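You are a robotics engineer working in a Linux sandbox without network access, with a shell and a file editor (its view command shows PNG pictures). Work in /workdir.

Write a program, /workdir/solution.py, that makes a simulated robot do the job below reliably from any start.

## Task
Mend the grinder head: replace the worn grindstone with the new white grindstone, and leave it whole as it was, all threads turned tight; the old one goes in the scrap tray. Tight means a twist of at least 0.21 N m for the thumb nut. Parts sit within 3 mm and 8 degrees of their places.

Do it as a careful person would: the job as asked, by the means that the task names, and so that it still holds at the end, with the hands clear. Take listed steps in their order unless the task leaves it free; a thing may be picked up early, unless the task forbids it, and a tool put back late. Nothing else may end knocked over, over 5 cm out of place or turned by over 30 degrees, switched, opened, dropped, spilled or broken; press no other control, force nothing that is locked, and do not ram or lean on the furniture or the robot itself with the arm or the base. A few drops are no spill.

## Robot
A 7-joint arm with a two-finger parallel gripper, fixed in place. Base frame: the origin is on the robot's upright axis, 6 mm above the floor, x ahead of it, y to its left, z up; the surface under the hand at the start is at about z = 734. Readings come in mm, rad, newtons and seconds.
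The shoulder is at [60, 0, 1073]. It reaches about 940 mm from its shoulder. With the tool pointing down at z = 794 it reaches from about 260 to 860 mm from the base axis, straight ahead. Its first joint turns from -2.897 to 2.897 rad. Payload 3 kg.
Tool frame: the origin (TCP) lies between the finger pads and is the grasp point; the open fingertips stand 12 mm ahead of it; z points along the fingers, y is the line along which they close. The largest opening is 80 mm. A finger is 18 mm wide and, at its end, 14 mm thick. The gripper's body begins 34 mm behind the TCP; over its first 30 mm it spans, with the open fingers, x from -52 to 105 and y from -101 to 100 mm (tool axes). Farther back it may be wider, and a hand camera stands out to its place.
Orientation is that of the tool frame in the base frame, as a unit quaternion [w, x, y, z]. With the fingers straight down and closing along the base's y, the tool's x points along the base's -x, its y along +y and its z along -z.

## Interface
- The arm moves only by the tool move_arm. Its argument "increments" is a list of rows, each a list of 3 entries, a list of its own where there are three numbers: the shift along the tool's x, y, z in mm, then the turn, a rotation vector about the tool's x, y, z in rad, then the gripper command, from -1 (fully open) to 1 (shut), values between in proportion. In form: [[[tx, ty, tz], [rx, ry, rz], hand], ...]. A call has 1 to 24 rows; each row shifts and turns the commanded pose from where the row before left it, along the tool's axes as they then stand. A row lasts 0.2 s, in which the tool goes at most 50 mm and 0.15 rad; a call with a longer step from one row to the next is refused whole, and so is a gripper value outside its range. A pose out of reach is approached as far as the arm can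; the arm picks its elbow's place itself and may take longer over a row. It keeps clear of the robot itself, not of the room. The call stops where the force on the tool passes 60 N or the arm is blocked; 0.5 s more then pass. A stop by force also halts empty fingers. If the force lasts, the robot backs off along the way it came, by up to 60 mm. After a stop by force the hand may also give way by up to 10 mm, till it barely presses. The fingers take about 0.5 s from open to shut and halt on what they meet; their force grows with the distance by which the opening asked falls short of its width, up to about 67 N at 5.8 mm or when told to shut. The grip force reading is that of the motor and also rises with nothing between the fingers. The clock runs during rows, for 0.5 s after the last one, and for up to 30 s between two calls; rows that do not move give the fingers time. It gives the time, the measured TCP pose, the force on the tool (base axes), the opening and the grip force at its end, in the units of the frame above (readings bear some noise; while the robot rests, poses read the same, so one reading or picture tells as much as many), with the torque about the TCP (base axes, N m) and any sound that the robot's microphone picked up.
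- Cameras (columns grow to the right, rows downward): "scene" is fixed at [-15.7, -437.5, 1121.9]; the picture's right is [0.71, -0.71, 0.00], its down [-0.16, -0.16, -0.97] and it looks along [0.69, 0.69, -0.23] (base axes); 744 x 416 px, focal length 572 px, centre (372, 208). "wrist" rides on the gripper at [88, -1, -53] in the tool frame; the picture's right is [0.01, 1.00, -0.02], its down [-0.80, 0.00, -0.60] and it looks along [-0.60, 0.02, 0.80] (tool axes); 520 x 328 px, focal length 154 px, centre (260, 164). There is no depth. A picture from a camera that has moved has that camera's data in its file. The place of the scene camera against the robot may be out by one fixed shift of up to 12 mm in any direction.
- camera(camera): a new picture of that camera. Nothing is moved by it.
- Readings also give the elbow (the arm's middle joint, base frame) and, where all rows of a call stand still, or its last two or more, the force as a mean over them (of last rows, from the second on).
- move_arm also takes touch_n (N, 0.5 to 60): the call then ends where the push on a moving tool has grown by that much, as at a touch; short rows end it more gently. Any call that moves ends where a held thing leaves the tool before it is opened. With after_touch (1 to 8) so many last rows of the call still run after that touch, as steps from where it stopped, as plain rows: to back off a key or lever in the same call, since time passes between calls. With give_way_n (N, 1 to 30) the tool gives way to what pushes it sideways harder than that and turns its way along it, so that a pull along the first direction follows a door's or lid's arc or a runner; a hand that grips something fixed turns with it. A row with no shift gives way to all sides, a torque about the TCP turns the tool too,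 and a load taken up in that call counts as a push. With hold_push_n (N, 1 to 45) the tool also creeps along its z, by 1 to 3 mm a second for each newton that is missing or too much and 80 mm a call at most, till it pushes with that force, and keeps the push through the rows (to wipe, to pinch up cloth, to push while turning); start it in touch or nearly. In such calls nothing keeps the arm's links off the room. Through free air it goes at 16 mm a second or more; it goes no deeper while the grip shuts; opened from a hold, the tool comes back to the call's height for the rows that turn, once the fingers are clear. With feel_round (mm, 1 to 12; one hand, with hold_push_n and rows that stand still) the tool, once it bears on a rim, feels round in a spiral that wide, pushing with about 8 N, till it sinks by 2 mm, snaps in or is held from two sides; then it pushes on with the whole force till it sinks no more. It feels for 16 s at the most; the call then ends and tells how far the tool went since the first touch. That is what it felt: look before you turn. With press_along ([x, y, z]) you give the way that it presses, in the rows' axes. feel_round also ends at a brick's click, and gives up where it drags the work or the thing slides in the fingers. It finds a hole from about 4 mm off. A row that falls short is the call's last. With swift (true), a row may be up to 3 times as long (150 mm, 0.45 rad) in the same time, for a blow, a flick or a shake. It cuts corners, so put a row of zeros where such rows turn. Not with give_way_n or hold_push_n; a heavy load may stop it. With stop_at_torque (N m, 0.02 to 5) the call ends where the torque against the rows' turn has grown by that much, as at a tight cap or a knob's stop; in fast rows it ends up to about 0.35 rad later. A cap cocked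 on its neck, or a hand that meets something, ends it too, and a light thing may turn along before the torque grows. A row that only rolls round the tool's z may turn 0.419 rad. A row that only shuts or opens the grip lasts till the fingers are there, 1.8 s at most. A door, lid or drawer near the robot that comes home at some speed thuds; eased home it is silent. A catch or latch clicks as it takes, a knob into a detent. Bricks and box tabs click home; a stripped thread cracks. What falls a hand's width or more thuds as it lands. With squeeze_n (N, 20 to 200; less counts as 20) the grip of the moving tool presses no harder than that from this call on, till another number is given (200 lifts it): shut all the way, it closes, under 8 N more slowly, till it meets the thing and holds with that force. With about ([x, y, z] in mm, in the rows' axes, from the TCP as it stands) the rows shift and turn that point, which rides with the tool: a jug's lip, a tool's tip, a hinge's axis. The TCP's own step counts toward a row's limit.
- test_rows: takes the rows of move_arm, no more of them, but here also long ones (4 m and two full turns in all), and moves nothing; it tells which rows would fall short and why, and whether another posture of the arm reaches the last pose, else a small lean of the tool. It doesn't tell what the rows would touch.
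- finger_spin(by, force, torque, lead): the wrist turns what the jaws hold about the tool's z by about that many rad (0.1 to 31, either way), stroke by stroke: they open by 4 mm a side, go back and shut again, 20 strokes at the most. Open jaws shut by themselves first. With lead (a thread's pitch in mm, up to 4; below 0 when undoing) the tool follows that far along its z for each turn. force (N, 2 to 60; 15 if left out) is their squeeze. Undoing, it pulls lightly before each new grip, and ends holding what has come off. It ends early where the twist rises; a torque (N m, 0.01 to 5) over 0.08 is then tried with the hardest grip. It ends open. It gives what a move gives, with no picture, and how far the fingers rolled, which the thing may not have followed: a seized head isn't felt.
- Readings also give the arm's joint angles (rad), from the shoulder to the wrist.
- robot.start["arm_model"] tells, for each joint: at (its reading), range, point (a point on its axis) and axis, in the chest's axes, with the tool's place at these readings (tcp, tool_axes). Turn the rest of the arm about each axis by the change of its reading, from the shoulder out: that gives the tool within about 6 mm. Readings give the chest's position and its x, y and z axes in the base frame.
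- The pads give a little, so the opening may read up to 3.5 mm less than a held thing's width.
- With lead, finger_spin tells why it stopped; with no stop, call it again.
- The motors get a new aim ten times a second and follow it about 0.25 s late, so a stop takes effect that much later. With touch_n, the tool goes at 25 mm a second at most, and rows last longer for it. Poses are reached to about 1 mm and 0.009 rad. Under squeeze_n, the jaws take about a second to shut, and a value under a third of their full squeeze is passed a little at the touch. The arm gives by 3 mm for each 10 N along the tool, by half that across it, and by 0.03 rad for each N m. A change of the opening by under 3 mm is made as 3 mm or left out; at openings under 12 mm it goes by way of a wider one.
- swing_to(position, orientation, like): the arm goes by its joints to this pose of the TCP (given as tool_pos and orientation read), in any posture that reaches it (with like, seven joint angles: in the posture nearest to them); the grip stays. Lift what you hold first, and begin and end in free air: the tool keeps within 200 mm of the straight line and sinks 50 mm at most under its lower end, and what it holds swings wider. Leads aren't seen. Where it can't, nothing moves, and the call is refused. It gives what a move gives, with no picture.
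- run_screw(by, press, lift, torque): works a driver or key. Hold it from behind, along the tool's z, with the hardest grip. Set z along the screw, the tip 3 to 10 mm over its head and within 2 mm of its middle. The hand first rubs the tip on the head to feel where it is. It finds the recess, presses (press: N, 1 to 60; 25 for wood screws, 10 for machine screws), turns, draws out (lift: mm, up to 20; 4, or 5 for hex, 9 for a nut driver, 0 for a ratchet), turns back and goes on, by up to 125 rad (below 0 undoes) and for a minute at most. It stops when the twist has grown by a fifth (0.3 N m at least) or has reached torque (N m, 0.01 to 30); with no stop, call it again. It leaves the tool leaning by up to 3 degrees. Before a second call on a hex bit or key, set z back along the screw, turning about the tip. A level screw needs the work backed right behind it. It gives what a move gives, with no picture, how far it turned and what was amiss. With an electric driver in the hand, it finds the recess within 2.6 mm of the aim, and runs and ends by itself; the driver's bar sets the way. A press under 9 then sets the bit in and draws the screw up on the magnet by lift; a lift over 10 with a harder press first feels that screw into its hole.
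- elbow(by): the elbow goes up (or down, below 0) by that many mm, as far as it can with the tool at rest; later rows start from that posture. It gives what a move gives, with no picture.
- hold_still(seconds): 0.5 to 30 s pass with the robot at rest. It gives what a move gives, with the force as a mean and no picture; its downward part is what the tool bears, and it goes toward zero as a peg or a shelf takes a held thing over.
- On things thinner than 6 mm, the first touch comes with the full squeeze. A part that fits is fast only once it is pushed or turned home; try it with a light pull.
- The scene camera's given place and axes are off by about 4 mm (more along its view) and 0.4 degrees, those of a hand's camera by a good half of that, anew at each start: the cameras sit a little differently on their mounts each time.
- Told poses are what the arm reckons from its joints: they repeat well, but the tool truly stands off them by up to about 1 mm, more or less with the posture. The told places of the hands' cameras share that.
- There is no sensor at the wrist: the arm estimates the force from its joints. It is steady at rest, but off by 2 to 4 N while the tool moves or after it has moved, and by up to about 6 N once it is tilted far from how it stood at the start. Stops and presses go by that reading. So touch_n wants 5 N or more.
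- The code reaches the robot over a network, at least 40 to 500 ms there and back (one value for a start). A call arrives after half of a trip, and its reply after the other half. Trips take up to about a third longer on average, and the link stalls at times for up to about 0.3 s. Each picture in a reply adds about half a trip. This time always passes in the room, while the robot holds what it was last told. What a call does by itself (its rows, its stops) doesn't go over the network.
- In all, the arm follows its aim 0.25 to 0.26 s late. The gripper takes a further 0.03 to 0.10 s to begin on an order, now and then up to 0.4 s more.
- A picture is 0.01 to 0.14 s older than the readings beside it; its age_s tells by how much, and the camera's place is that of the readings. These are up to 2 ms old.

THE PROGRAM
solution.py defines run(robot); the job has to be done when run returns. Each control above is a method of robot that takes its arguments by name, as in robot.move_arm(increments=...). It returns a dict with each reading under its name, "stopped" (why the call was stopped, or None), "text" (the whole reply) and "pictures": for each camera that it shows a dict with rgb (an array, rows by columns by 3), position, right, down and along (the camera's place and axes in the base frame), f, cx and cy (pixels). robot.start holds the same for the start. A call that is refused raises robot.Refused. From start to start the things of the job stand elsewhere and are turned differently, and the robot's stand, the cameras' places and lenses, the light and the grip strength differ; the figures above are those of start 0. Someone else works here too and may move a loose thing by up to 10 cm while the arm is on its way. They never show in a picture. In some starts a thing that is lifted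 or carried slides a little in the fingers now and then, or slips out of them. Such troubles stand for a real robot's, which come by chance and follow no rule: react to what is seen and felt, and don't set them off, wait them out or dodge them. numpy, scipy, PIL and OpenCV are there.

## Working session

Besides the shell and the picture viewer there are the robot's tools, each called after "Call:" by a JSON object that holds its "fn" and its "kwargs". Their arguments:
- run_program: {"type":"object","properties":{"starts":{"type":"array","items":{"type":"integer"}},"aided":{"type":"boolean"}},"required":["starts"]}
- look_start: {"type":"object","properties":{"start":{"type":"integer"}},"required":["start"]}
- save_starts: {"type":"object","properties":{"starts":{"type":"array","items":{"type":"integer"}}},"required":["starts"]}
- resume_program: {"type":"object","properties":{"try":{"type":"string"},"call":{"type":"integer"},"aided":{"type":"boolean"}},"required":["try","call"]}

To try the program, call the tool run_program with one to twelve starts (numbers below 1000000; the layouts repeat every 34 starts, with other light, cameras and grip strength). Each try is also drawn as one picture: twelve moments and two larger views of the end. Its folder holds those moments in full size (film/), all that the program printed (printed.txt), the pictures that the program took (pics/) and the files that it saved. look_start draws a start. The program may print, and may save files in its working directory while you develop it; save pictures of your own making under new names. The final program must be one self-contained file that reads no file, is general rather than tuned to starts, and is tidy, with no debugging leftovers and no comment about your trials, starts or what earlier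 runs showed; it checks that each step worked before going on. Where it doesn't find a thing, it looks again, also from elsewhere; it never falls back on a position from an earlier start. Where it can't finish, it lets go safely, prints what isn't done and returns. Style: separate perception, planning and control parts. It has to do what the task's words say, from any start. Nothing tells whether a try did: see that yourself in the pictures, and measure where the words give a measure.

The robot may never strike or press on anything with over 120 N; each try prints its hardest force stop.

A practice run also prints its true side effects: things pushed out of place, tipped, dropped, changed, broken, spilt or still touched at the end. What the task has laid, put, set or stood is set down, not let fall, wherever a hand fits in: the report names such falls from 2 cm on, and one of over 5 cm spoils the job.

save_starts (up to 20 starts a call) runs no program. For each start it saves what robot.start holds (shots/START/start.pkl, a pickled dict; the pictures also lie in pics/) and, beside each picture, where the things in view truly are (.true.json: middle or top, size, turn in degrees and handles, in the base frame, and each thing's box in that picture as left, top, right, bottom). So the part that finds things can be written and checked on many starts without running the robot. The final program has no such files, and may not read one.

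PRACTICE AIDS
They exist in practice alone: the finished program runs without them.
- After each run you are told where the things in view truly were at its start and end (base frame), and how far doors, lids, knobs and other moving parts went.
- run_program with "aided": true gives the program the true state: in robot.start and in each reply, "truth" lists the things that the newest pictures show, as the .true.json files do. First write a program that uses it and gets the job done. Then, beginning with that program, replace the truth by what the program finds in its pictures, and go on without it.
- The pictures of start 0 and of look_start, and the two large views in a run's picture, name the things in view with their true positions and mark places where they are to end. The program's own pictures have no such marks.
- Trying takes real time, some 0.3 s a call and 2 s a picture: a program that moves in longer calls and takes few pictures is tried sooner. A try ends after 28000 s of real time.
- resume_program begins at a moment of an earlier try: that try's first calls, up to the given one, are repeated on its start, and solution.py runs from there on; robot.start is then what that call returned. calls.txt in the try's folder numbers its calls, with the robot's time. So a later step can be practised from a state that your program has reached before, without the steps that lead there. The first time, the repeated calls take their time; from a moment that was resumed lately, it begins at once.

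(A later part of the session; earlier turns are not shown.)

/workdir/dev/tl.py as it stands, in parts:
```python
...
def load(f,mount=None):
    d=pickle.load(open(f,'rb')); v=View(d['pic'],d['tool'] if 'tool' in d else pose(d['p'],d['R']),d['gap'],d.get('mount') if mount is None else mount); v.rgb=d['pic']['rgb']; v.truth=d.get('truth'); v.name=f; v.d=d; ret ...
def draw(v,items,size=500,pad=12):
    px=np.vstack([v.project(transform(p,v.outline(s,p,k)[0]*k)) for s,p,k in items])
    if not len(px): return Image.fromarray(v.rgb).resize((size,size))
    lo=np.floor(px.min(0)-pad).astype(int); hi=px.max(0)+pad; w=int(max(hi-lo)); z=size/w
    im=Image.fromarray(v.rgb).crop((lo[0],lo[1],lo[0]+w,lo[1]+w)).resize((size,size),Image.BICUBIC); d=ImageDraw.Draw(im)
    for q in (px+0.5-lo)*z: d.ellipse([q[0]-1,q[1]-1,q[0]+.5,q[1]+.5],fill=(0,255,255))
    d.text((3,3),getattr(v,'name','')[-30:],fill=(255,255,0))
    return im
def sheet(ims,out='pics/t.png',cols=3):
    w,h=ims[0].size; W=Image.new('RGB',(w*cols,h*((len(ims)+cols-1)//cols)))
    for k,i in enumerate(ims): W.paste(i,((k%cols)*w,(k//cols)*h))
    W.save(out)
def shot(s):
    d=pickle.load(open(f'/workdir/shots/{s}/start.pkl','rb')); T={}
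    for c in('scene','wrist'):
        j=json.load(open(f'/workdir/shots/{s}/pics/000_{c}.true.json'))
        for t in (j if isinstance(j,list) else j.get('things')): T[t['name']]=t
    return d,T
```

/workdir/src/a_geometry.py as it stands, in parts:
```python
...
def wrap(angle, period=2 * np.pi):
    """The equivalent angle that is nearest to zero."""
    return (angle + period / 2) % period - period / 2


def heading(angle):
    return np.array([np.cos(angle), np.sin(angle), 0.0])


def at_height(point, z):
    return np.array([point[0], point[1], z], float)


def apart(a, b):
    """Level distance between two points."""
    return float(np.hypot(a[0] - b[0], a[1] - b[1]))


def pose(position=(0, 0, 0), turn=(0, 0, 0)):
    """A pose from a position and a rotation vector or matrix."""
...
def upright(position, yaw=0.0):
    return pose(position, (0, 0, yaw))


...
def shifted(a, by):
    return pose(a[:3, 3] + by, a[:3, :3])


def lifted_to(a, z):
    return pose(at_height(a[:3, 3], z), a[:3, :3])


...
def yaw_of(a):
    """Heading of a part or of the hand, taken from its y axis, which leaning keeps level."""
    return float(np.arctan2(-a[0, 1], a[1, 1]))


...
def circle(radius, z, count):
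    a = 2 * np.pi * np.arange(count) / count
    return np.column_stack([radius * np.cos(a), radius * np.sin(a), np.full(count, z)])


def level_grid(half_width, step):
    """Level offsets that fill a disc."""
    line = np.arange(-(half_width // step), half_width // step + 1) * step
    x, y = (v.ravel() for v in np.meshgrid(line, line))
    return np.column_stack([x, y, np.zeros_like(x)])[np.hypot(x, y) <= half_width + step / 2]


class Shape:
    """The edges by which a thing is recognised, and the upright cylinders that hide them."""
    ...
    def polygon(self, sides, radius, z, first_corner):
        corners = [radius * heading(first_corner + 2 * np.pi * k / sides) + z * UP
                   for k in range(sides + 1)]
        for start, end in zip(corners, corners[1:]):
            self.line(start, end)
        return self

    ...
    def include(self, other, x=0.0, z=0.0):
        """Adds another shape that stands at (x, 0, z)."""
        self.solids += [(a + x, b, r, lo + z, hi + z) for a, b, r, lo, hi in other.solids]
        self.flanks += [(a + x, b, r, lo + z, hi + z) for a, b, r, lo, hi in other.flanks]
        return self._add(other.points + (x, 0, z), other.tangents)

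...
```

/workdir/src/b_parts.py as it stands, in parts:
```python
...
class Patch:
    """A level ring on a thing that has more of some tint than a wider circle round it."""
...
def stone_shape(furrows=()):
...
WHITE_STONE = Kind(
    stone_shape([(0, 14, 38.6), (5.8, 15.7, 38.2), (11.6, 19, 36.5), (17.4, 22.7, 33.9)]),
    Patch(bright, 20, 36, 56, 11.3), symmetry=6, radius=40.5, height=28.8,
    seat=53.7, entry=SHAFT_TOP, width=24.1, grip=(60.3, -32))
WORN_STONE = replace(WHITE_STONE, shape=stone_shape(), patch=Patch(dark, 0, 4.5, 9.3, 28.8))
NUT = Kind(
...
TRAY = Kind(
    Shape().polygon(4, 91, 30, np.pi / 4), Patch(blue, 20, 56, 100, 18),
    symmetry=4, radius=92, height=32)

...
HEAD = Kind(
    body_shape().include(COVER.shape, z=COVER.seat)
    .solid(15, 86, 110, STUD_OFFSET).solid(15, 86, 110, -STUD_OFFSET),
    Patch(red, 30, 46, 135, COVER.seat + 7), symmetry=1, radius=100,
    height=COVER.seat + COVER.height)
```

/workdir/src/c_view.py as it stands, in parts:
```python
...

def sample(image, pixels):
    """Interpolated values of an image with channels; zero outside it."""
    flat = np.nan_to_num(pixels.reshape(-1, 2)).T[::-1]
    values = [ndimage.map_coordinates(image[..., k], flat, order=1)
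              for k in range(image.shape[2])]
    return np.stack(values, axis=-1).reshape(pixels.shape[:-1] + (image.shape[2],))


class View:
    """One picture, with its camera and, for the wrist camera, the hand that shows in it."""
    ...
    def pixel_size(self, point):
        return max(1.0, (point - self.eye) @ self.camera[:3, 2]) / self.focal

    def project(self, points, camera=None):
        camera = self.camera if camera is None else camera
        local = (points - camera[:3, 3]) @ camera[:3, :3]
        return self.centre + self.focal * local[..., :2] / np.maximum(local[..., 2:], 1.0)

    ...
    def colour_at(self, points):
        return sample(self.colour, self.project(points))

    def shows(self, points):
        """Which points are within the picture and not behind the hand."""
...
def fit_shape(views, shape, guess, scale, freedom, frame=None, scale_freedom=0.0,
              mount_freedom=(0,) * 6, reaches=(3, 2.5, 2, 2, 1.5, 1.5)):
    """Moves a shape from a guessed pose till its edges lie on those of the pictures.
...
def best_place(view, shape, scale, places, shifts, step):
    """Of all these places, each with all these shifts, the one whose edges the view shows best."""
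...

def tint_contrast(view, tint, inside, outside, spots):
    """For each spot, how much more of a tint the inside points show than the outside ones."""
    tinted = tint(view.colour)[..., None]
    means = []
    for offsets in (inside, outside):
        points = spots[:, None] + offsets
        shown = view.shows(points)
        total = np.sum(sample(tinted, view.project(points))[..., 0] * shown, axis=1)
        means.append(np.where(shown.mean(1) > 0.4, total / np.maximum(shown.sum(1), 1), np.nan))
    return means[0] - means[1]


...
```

View /workdir/pics/t.png

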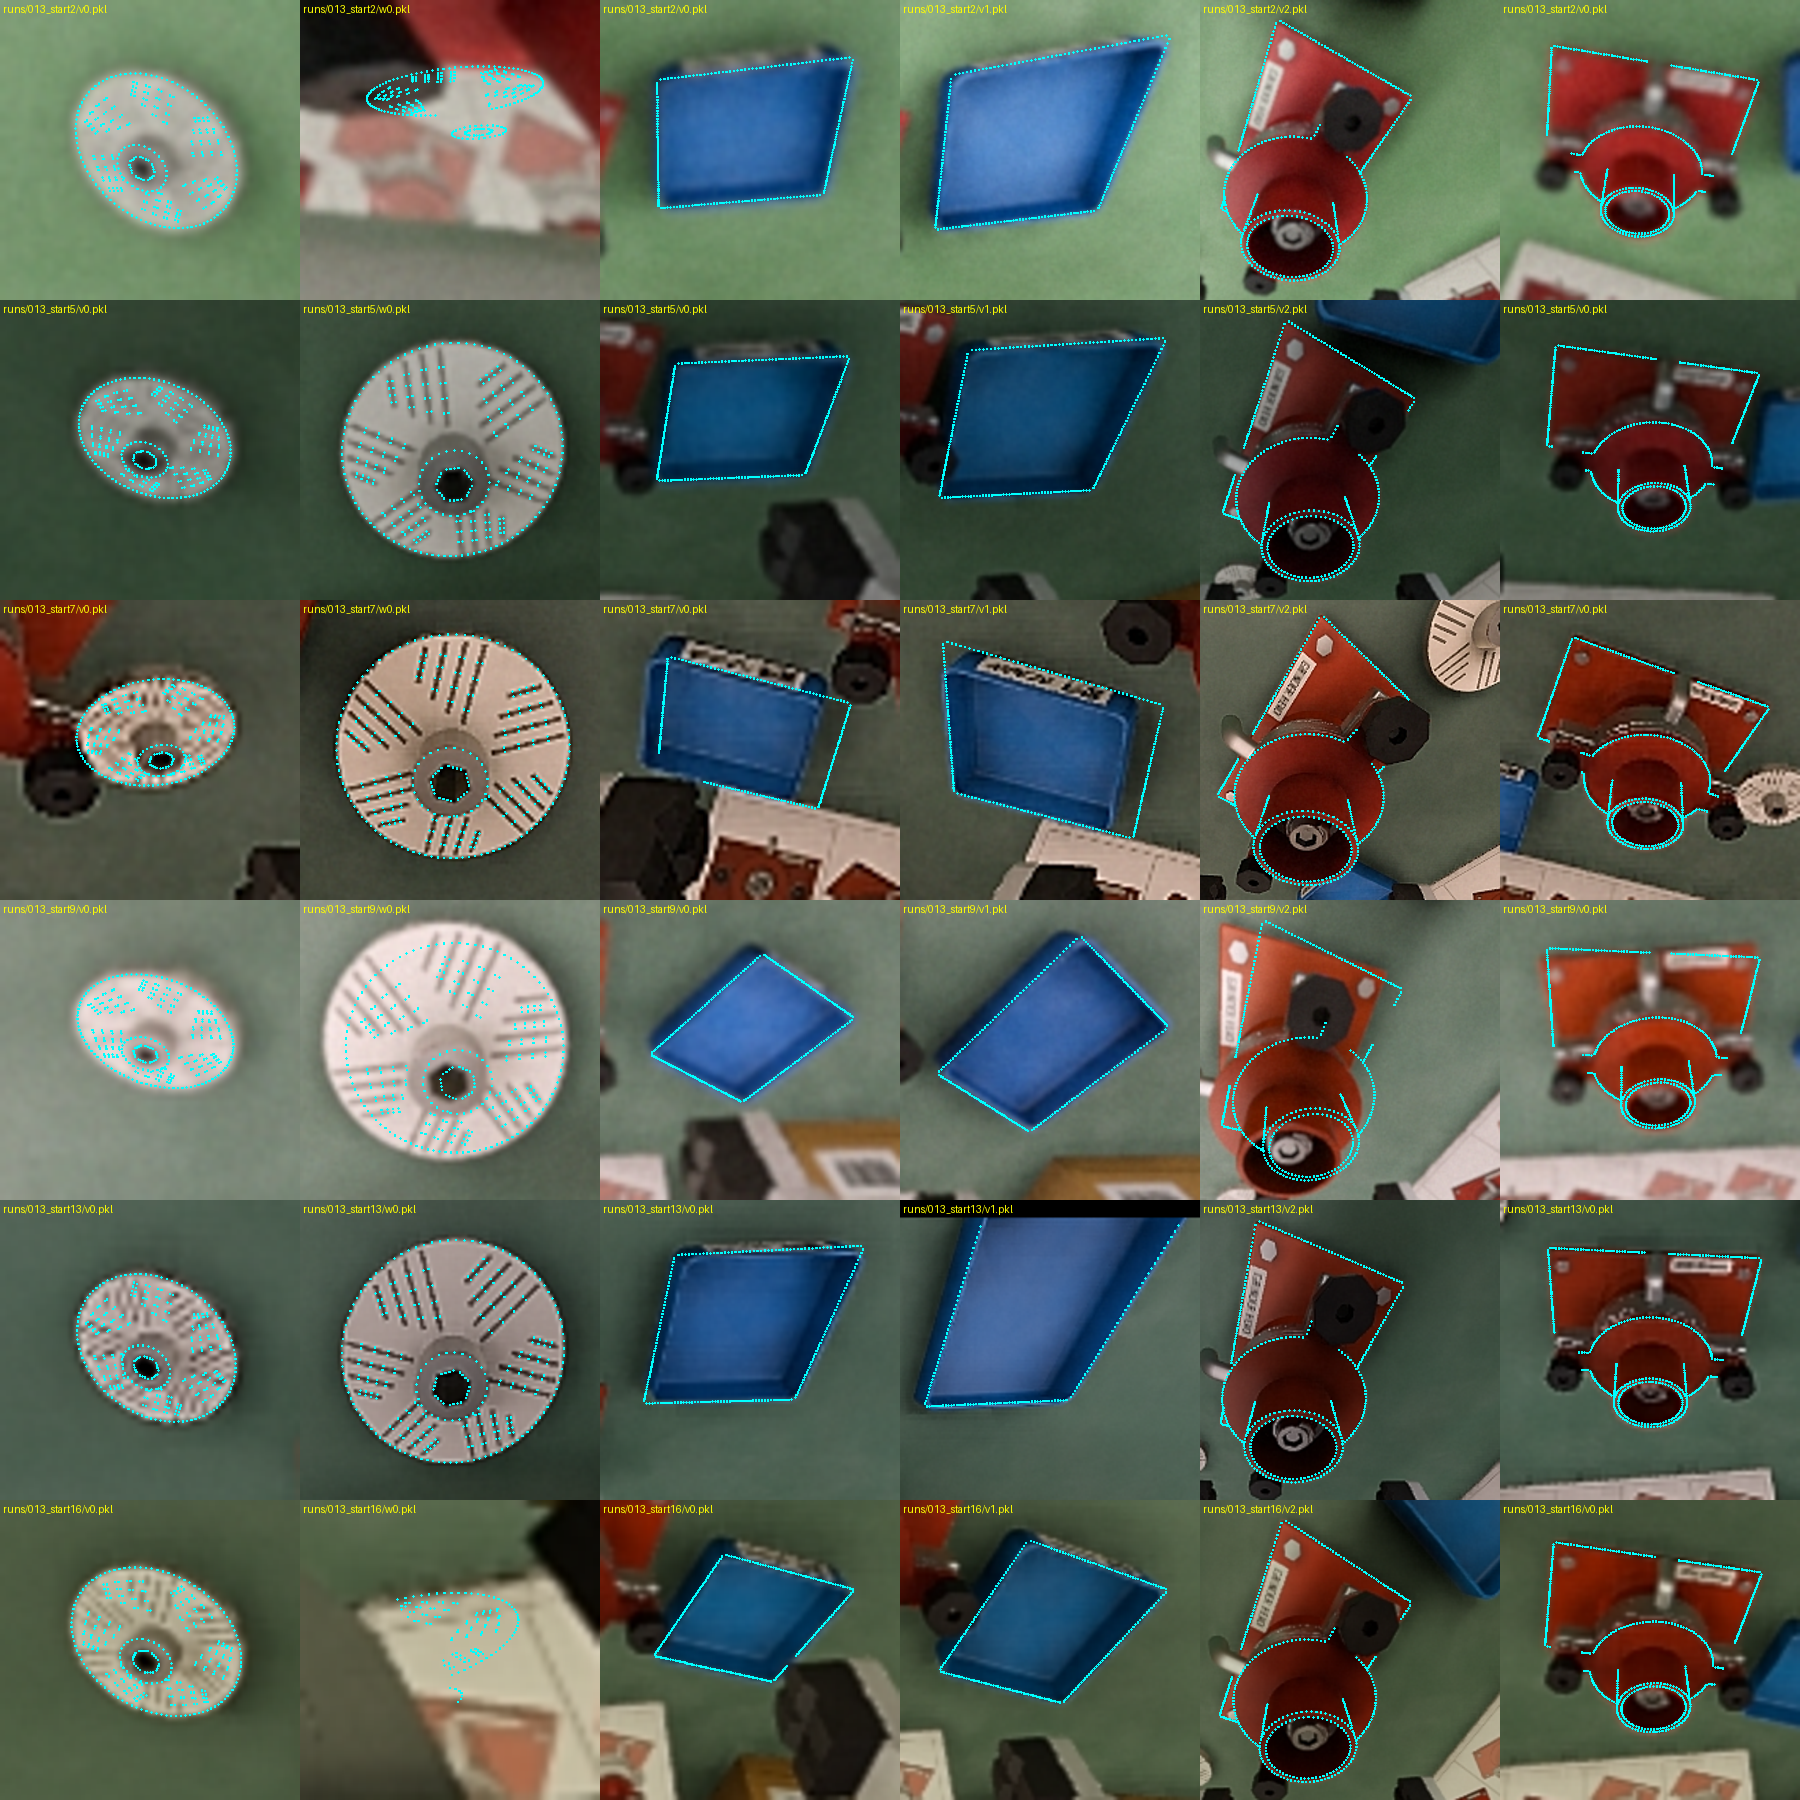

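```bash
cd /workdir && python3 - <<'EOF'
p='/workdir/src/c_view.py'; s=open(p).read()
s=s[:s.index("def tint_contrast(")]
s+='''def tint_contrast(view, tint, inside, outside, spots, evenness=0.0):
    """For each spot, how much more of a tint the inside points show than the outside ones."""
    tinted = tint(view.colour)[..., None]
    contrast = np.zeros(len(spots))
    for offsets, sign in ((inside, 1), (outside, -1)):
        points = spots[:, None] + offsets
        shown = view.shows(points)
        share = shown / np.maximum(shown.sum(1, keepdims=True), 1)
        values = sample(tinted, view.project(points))[..., 0]
        mean = np.sum(values * share, axis=1)
        spread = np.sqrt(np.sum((values - mean[:, None]) ** 2 * share, axis=1))
        contrast += np.where(shown.mean(1) > 0.4, sign * mean - evenness * spread, np.nan)
    return contrast


def peaks(spots, scores, least, spacing, count):
    """The best-scoring spots that lie well apart."""
    scores, found = np.nan_to_num(scores), []
    while len(found) < count and scores.max() > least:
        found.append(spots[scores.argmax()])
        scores[np.linalg.norm(spots - found[-1], axis=1) < spacing] = 0
    return found


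def likely_spots(view, kind, scale, near, radius):
    """The few spots round a point where a thing's patch of colour seems to be."""
    patch = kind.patch
    inside = np.vstack([circle(r, patch.z, 12) for r in np.linspace(patch.inner, patch.outer, 3)])
    outside = circle(patch.around, patch.z, 20)
    spots = near + level_grid(radius, max(patch.outer / 8, radius / 120, 1.5))
    contrast = tint_contrast(view, patch.tint, inside * scale, outside * scale, spots, 0.5)
    return peaks(spots, contrast, 0.1, max(patch.around, 25), 8)


def sightings(view, kind, scale, near, radius, yaws=None, sizes=(1.0,)):
    """Fits of a thing that stands upright round a point, the best first."""
    low, high = (0, 2 * np.pi / kind.symmetry) if yaws is None else yaws
    found = []
    for spot in likely_spots(view, kind, scale, near, radius):
        step = max(view.pixel_size(spot), kind.radius / 35)
        turns = [upright(spot, yaw) for yaw in np.arange(low, high, 1.5 * step / kind.radius)]
        shifts = level_grid(0.35 * kind.patch.outer + 2 * step, step)
        for size in sizes:
            guess = best_place(view, kind.shape, scale * size, turns, shifts, step)
            found.append(fit_shape([view], kind.shape, guess, scale * size, (4, 4, 0, 0, 0, 0.1),
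                                   scale_freedom=0.03 * (len(sizes) > 1)))
    return sorted(found, key=lambda sighting: -sighting.quality)


def head_spots(views, shoulder, table_z):
    """Spots within the arm's reach that look like the red head from afar, the best first."""
    spots = at_height(shoulder, table_z) + level_grid(950, 10)
    spots = spots[np.linalg.norm(spots[:, :2] - shoulder[:2], axis=1) > 300]
    inside = np.vstack([circle(58, 7, 10), circle(40, 86, 10), circle(22, 105, 5),
                        circle(22, 122, 5)])
    outside = np.vstack([circle(135, 0, 16), circle(110, 70, 8), circle(80, 130, 8)])
    contrasts = np.array([tint_contrast(view, red, inside, outside, spots) for view in views])
    contrast = np.nansum(contrasts, axis=0) / (np.isfinite(contrasts).sum(0) + 0.5)
    return peaks(spots, contrast, 0.2, 200, 3)


def head_in_depth(views, rough):
    """The head from views at two distances, trying several heights for the table under it."""
    near, yaw, fits = views[-1], yaw_of(rough.place), []
    for rise in np.arange(-24, 25, 8):
        spot = rough.place[:3, 3] + rise * UP
        for seen in sightings(near, HEAD, 1.0, spot, 40, (yaw - 0.1, yaw + 0.1), (0.97, 1.04))[:1]:
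            fits.append(fit_shape(views, HEAD.shape, seen.place, seen.scale, (6, 6, 6, 0, 0, 0.05),
                                  scale_freedom=0.03, mount_freedom=MOUNT_PLAY))
    return max(fits, key=lambda fit: fit.quality, default=None)


'''
s=s.replace('''def sample(image''','''MOUNT_PLAY = (1.5, 1.5, 2.0, 0.005, 0.005, 0.005)


def sample(image''',1)
open(p,'w').write(s)
p='/workdir/src/b_parts.py'; s=open(p).read()
s=s.replace("Shape().polygon(4, 91, 30, np.pi / 4), Patch(blue, 20, 56, 100, 18),\n    symmetry","Shape().polygon(4, 90, 30, np.pi / 4).polygon(4, 86, 1, np.pi / 4),\n    Patch(blue, 20, 52, 105, 18), symmetry")
s=s.replace("WORN_STONE = replace(WHITE_STONE, shape=stone_shape(), patch=Patch(dark, 0, 4.5, 9.3, 28.8))","DISTANT_STONE = replace(WHITE_STONE, shape=stone_shape())\nWORN_STONE = replace(DISTANT_STONE, patch=Patch(dark, 0, 4.5, 9.3, 28.8))")
open(p,'w').write(s)
EOF
cat > dev/t2.py <<'EOF'
exec(open('dev/tl.py').read())
np.set_printoptions(suppress=True,precision=2,linewidth=200)
ims=[]
def err(r,t,per=360): return np.round(r.place[:2,3]-t['centre'][:2],1),round(float(wrap(np.degrees(yaw_of(r.place))-t['yaw'],per)),1),round(r.scale,3),'q',round(r.quality,2)
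for s in (2,5,7,9,13,16):
    V={t:load(f'runs/013_start{s}/{t}.pkl') for t in('v0','v1','v2','v3','v4','v5','w0')}
    T=shot(s)[1]
    for v in V.values(): T.update({t['name']:t for t in v.truth})
    c=np.array(T['throat cover']['centre']); az=np.arctan2(c[1],c[0]-60); tz=T['white grindstone']['foot_top_z'][0]
    t=time.time()
    h=sightings(V['v0'],HEAD,1,at_height(c,734)+(30,20,0),130,(az-np.pi,az),(.95,1.05))
    print(s,'true scale',round(T['throat cover']['size'][0]/164,3),tz,'\n  v0',*err(h[0],T['throat cover']),[round(x.quality,2) for x in h],round(time.time()-t,1))
    h=head_in_depth([V['v0'],V['v1']],h[0])
    print('  v01',*err(h,T['throat cover']),h.place[2,3].round(1),round(time.time()-t,1))
    h=fit_shape([V[k] for k in('v0','v1','v2','v3','v4')],HEAD.shape,h.place,h.scale,(5,5,8,0,0,.05),scale_freedom=.04,mount_freedom=MOUNT_PLAY,reaches=(6,5,4,4,3,3,2,2,1.5,1.5))
    print('  all',*err(h,T['throat cover']),h.place[2,3].round(1),h.mount[:3,3],Rotation.from_matrix(h.mount[:3,:3]).as_rotvec()*1e3)
    top=V['v5'].tool[2,3]-12.2
    print('   top by vision',(h.place[2,3]+HEAD.height*h.scale).round(1),'touch',top.round(1))
    h=fit_shape([V[k] for k in('v0','v1','v2','v3','v4','v5')],Shape().include(HEAD.shape,z=-HEAD.height),lifted_to(h.place,top),h.scale,(5,5,0,0,0,.05),scale_freedom=.04,mount_freedom=MOUNT_PLAY,reaches=(6,5,4,4,3,3,2,2,1.5,1.5))
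    h.place=shifted(h.place,-UP*HEAD.height*h.scale)
    print('  fix',*err(h,T['throat cover']),h.place[2,3].round(1),h.mount[:3,3],Rotation.from_matrix(h.mount[:3,:3]).as_rotvec()*1e3)
    for v in V.values(): v.camera=v.told@h.mount
    for k in ('v1','v2','v3','v4','v5'):
        r=fit_shape([V[k]],HEAD.shape,h.place,h.scale,(3,3,0,0,0,.05)); print('    ',k,(r.place-h.place)[:2,3],round(r.quality,2),end='')
    print()
    for k,kind,n,rad,per in (('v0',DISTANT_STONE,'white grindstone',450,60),('w0',WHITE_STONE,'white grindstone',450,60),('v0',TRAY,'scrap tray',450,90),('v1',TRAY,'scrap tray',450,90)):
        t=time.time(); r=sightings(V[k],kind,1 if kind is TRAY else h.scale,h.place[:3,3],rad,sizes=(.93,1,1.07) if kind is TRAY else (1,))
        print('  ',k,n,*(err(r[0],T[n],per) if r else ()),[round(x.quality,2) for x in r],round(time.time()-t,1),T[n]['size'][0])
        if r: ims.append(draw(V[k],[(kind.shape,r[0].place,r[0].scale)],250))
    ims.append(draw(V['v2'],[(HEAD.shape,h.place,h.scale)],250));ims.append(draw(V['v5'],[(HEAD.shape,h.place,h.scale)],250))
sheet(ims,cols=6)
EOF
python3 dev/t2.py
```

```text
2 true scale 1.006 730.0 
  v0 [-6.3 -6.7] -0.8 0.975 q 0.64 [0.64, 0.64] 0.6
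  v01 [-1.5 -0.8] 0.0 0.997 q 0.62 730.4 1.7
  all [-0.3 -0.1] -0.1 1.0 q 0.62 728.4 [-1.21 -0.3   0.01] [-9.08 -0.81  0.2 ]
   top by vision 856.5 touch 859.3
  fix [-0.4 -0.1] -0.1 0.999 q 0.61 731.3 [-1.44  1.42 -2.  ] [-8.6  -0.35  0.11]
     v1 [ 0.12 -0.04] 0.61     v2 [0.59 0.01] 0.63     v3 [-0.03  0.15] 0.7     v4 [-0.38 -0.42] 0.63     v5 [-0.43 -0.28] 0.6
   v0 white grindstone [0.8 0.8] -9.0 0.999 q 0.7 [0.7, 0.3, 0.29, 0.25, 0.22, 0.19, 0.19] 1.2 81.0
   w0 white grindstone [ 0.7 -0.5] 0.1 0.999 q 0.73 [0.73, 0.17, 0.15, 0.15, 0.14, 0.13, 0.12, 0.08] 1.4 81.0
   v0 scrap tray [ 1.8 -3.2] 0.7 1.0 q 0.55 [0.55, 0.53, 0.53] 0.8 131.0
   v1 scrap tray [4.5 0.3] 0.4 1.0 q 0.54 [0.54, 0.48, 0.44] 1.0 131.0
5 true scale 1.018 738.0 
  v0 [-1.8 -4.6] -1.4 1.008 q 0.61 [0.61, 0.61] 0.6
  v01 [ 0.6 -1.5] -0.7 1.018 q 0.61 734.3 1.6
  all [-0.1 -0.9] -0.5 1.026 q 0.63 732.2 [ 0.88 -1.1  -1.76] [-7.03 -2.08  0.62]
   top by vision 863.7 touch 868.1
  fix [-0.  -0.9] -0.5 1.02 q 0.63 737.4 [ 0.94  1.41 -4.44] [-7.53 -1.94  0.37]
     v1 [-0.34 -0.31] 0.62     v2 [ 0.31 -0.07] 0.63     v3 [0.04 0.06] 0.7     v4 [-0.18  0.05] 0.62     v5 [0.13 0.07] 0.62
   v0 white grindstone [ 1.2 -0.7] 20.5 1.02 q 0.77 [0.77, 0.3, 0.3, 0.3, 0.27, 0.27, 0.25, 0.14] 1.2 81.0
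   w0 white grindstone [-0.6 -0.8] 0.2 1.02 q 0.78 [0.78, 0.21, 0.2, 0.17, 0.15, 0.15] 1.5 81.0
   v0 scrap tray [-0.3 -3.6] 0.4 1.04 q 0.52 [0.52, 0.51, 0.45] 0.7 136.0
   v1 scrap tray [-0.1 -4.6] 0.5 1.046 q 0.52 [0.52, 0.42, 0.39] 1.1 136.0
7 true scale 1.043 735.0 
  v0 [-2.7 -2.2] -0.5 1.033 q 0.66 [0.66, 0.41] 0.9
  v01 [-1.3 -1.2] -0.2 1.04 q 0.68 734.0 1.9
  all [-0.7 -0.2] 0.0 1.04 q 0.67 734.0 [ 0.16  0.34 -0.27] [-3.41 -3.44 -3.8 ]
   top by vision 867.2 touch 867.8
  fix [-0.7 -0.2] 0.0 1.044 q 0.67 734.1 [ 0.18  0.86 -1.17] [-2.14 -3.7  -3.8 ]
     v1 [-0.14 -0.07] 0.7     v2 [0.28 0.14] 0.66     v3 [-0.21  0.16] 0.68     v4 [ 0.04 -0.01] 0.72     v5 [-0.05 -0.17] 0.7
   v0 white grindstone [-1.6  0.1] 6.8 1.044 q 0.75 [0.75, 0.34, 0.32, 0.29, 0.24, 0.18] 1.2 83.0
   w0 white grindstone [-1.1 -0.3] -0.0 1.044 q 0.85 [0.85, 0.25, 0.24, 0.2, 0.15, 0.14, 0.13, 0.09] 1.7 83.0
   v0 scrap tray [-2.4 -0. ] -0.3 0.946 q 0.57 [0.57, 0.57, 0.47] 0.8 122.0
   v1 scrap tray [-2.2  0.2] -0.7 0.946 q 0.57 [0.57, 0.53, 0.32] 1.0 122.0
9 true scale 1.049 749.0 
  v0 [4.3 2.2] -0.6 1.065 q 0.64 [0.64, 0.42] 0.6
  v01 [ 0.4 -0.3] -0.4 1.041 q 0.64 747.8 1.6
  all [-0.2 -0.4] 0.1 1.042 q 0.65 747.7 [-0.22 -0.58 -0.99] [-11.95   3.63   5.28]
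   top by vision 881.1 touch 882.4
  fix [-0.2 -0.4] -0.0 1.045 q 0.64 748.6 [-0.1   0.29 -2.39] [-11.37   3.55   6.11]
     v1 [0.27 0.06] 0.64     v2 [ 0.06 -0.01] 0.68     v3 [-0.04 -0.01] 0.75     v4 [-0.06  0.05] 0.6     v5 [-0.11 -0.34] 0.61
   v0 white grindstone [2.2 0.2] -11.3 1.045 q 0.73 [0.73, 0.28, 0.27, 0.25, 0.24, 0.19, 0.16, 0.14] 1.2 84.0
   w0 white grindstone [ 1.  -0.1] -0.4 1.045 q 0.77 [0.77, 0.22, 0.16, 0.14, 0.13] 1.4 84.0
   v0 scrap tray [ 1.9 -2.1] -2.0 1.017 q 0.57 [0.57, 0.57, 0.55] 0.7 133.0
   v1 scrap tray [ 3.  -2.7] 0.9 1.019 q 0.61 [0.61, 0.58, 0.49] 1.0 133.0
13 true scale 1.012 746.0 
  v0 [2.3 4.4] -1.8 1.041 q 0.66 [0.66, 0.44] 0.6
  v01 [-0.4  1.5] -1.4 1.022 q 0.66 742.4 1.7
  all [-0.3 -0.2] -0.7 1.019 q 0.68 744.0 [-0.55  0.29  0.47] [-2.13 -1.44  3.09]
   top by vision 874.5 touch 875.0
  fix [-0.4 -0.1] -0.6 1.017 q 0.68 744.8 [-0.61  0.69  0.41] [-1.39 -1.18  2.76]
     v1 [0.11 0.3 ] 0.65     v2 [-0.07 -0.09] 0.69     v3 [ 0.17 -0.21] 0.77     v4 [ 0.05 -0.08] 0.73     v5 [-0.03  0.23] 0.7
   v0 white grindstone [-0.  -0.8] -17.1 1.017 q 0.77 [0.77, 0.36, 0.3, 0.23, 0.23, 0.23, 0.22, 0.15] 1.2 81.0
   w0 white grindstone [-0.3 -0.1] -0.1 1.017 q 0.83 [0.83, 0.38, 0.27, 0.22, 0.19, 0.19, 0.1] 1.5 81.0
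   v0 scrap tray [-1.5  0.8] -0.2 0.995 q 0.73 [0.73, 0.73, 0.64] 1.0 126.0
   v1 scrap tray [-6.4  8.6] -0.1 0.911 q 0.71 [0.71, 0.71, 0.66] 0.9 126.0
16 true scale 1.0 731.0 
  v0 [-5.6 -2.5] -1.1 0.977 q 0.65 [0.65, 0.65] 0.8
  v01 [-0.1  0.7] -0.6 1.004 q 0.65 723.7 1.9
  all [ 0.3 -1.1] -0.4 1.002 q 0.67 726.0 [-1.62 -0.93 -1.52] [ 0.29 -4.8   3.1 ]
   top by vision 854.4 touch 858.6
  fix [ 0.4 -1. ] -0.3 0.993 q 0.66 731.4 [-1.58  1.43 -3.61] [-0.53 -4.1   1.82]
     v1 [-0.3  -0.44] 0.64     v2 [-0.17 -0.18] 0.65     v3 [ 0.21 -0.1 ] 0.74     v4 [-0.13  0.04] 0.67     v5 [0.12 0.39] 0.68
   v0 white grindstone [-0.4 -0.1] 11.3 0.993 q 0.82 [0.82, 0.33, 0.26, 0.26, 0.22, 0.21, 0.2, 0.18] 1.1 80.0
   w0 white grindstone [-0.3 -0.2] -0.5 0.993 q 0.83 [0.83, 0.26, 0.24, 0.19, 0.18, 0.18, 0.17, 0.15] 1.5 80.0
   v0 scrap tray [0.3 1.6] 0.8 0.976 q 0.62 [0.62, 0.61, 0.6] 0.8 123.0
   v1 scrap tray [-0.   0.1] -0.2 0.971 q 0.56 [0.56, 0.51, 0.3] 1.0 123.0
```

```bash
cd /workdir && sed -i 's/^MOUNT_PLAY = .*/MOUNT_PLAY = (2.0, 2.0, 3.5, 0.006, 0.006, 0.006)     # of the wrist camera on its bracket/' src/c_view.py && cat >> src/c_view.py <<'EOF'
class TableMap:
    """How much bare table there is round each cell of a grid."""

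    CELL = 5

    def __init__(self, view, centre):
        line = np.arange(-500, 501, self.CELL)
        x, y = np.meshgrid(line, line)
        cells = centre + np.dstack([x, y, 0 * x])
        shown = view.shows(cells)
        tone = np.log(view.colour_at(cells) + 10)
        tone -= np.median(tone[shown & (np.hypot(x, y) < 200)], axis=0)
        shade = tone.mean(-1)
        hue = np.linalg.norm(cv2.blur(tone - shade[..., None], (3, 3)), axis=-1)
        steep = np.linalg.norm(np.gradient(cv2.blur(tone, (3, 3)), axis=(0, 1)), axis=(0, 3))
        plain = shown & (hue < 0.12) & (np.abs(shade) < 0.6) & (steep < 0.09)
        regions, _ = ndimage.label(ndimage.binary_opening(plain, iterations=2))
        bare = regions == np.bincount(regions[regions > 0], minlength=2)[1:].argmax() + 1
        self.cells = cells.reshape(-1, 3)
        self.room = ndimage.distance_transform_edt(np.pad(bare, 1))[1:-1, 1:-1].ravel() * self.CELL
        self.covered = (shown & ~bare).ravel()


EOF
cat > dev/t3.py <<'EOF'
exec(open('dev/tl.py').read())
ims=[]
def show(v,c):
    az=np.arctan2(c[1],c[0]-60)
    m=TableMap(v,c-100*heading(az)); im=v.colour_at(m.cells); im[m.room>0]=im[m.room>0]*.7+np.array([70,0,70])
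    ims.append(Image.fromarray(np.uint8(im.reshape(201,201,3))).resize((230,230)))
for s in (2,5,7,9,13,16):
    T=shot(s)[1]; show(load(f'runs/013_start{s}/v0.pkl'),at_height(T['throat cover']['centre'],T['white grindstone']['foot_top_z'][0]))
for s in range(34):
    d,T=shot(s); q=d['orientation']
    tool=pose(d['tool_pos'],Rotation.from_quat([*q[1:],q[0]]).as_matrix())
    try: show(View(d['pictures']['wrist'],tool),at_height(T['throat cover']['centre'],T['white grindstone']['foot_top_z'][0]))
    except Exception as e: print(s,e)
sheet(ims,cols=8)
EOF
python3 dev/t3.py
```

```text
(no output)
```

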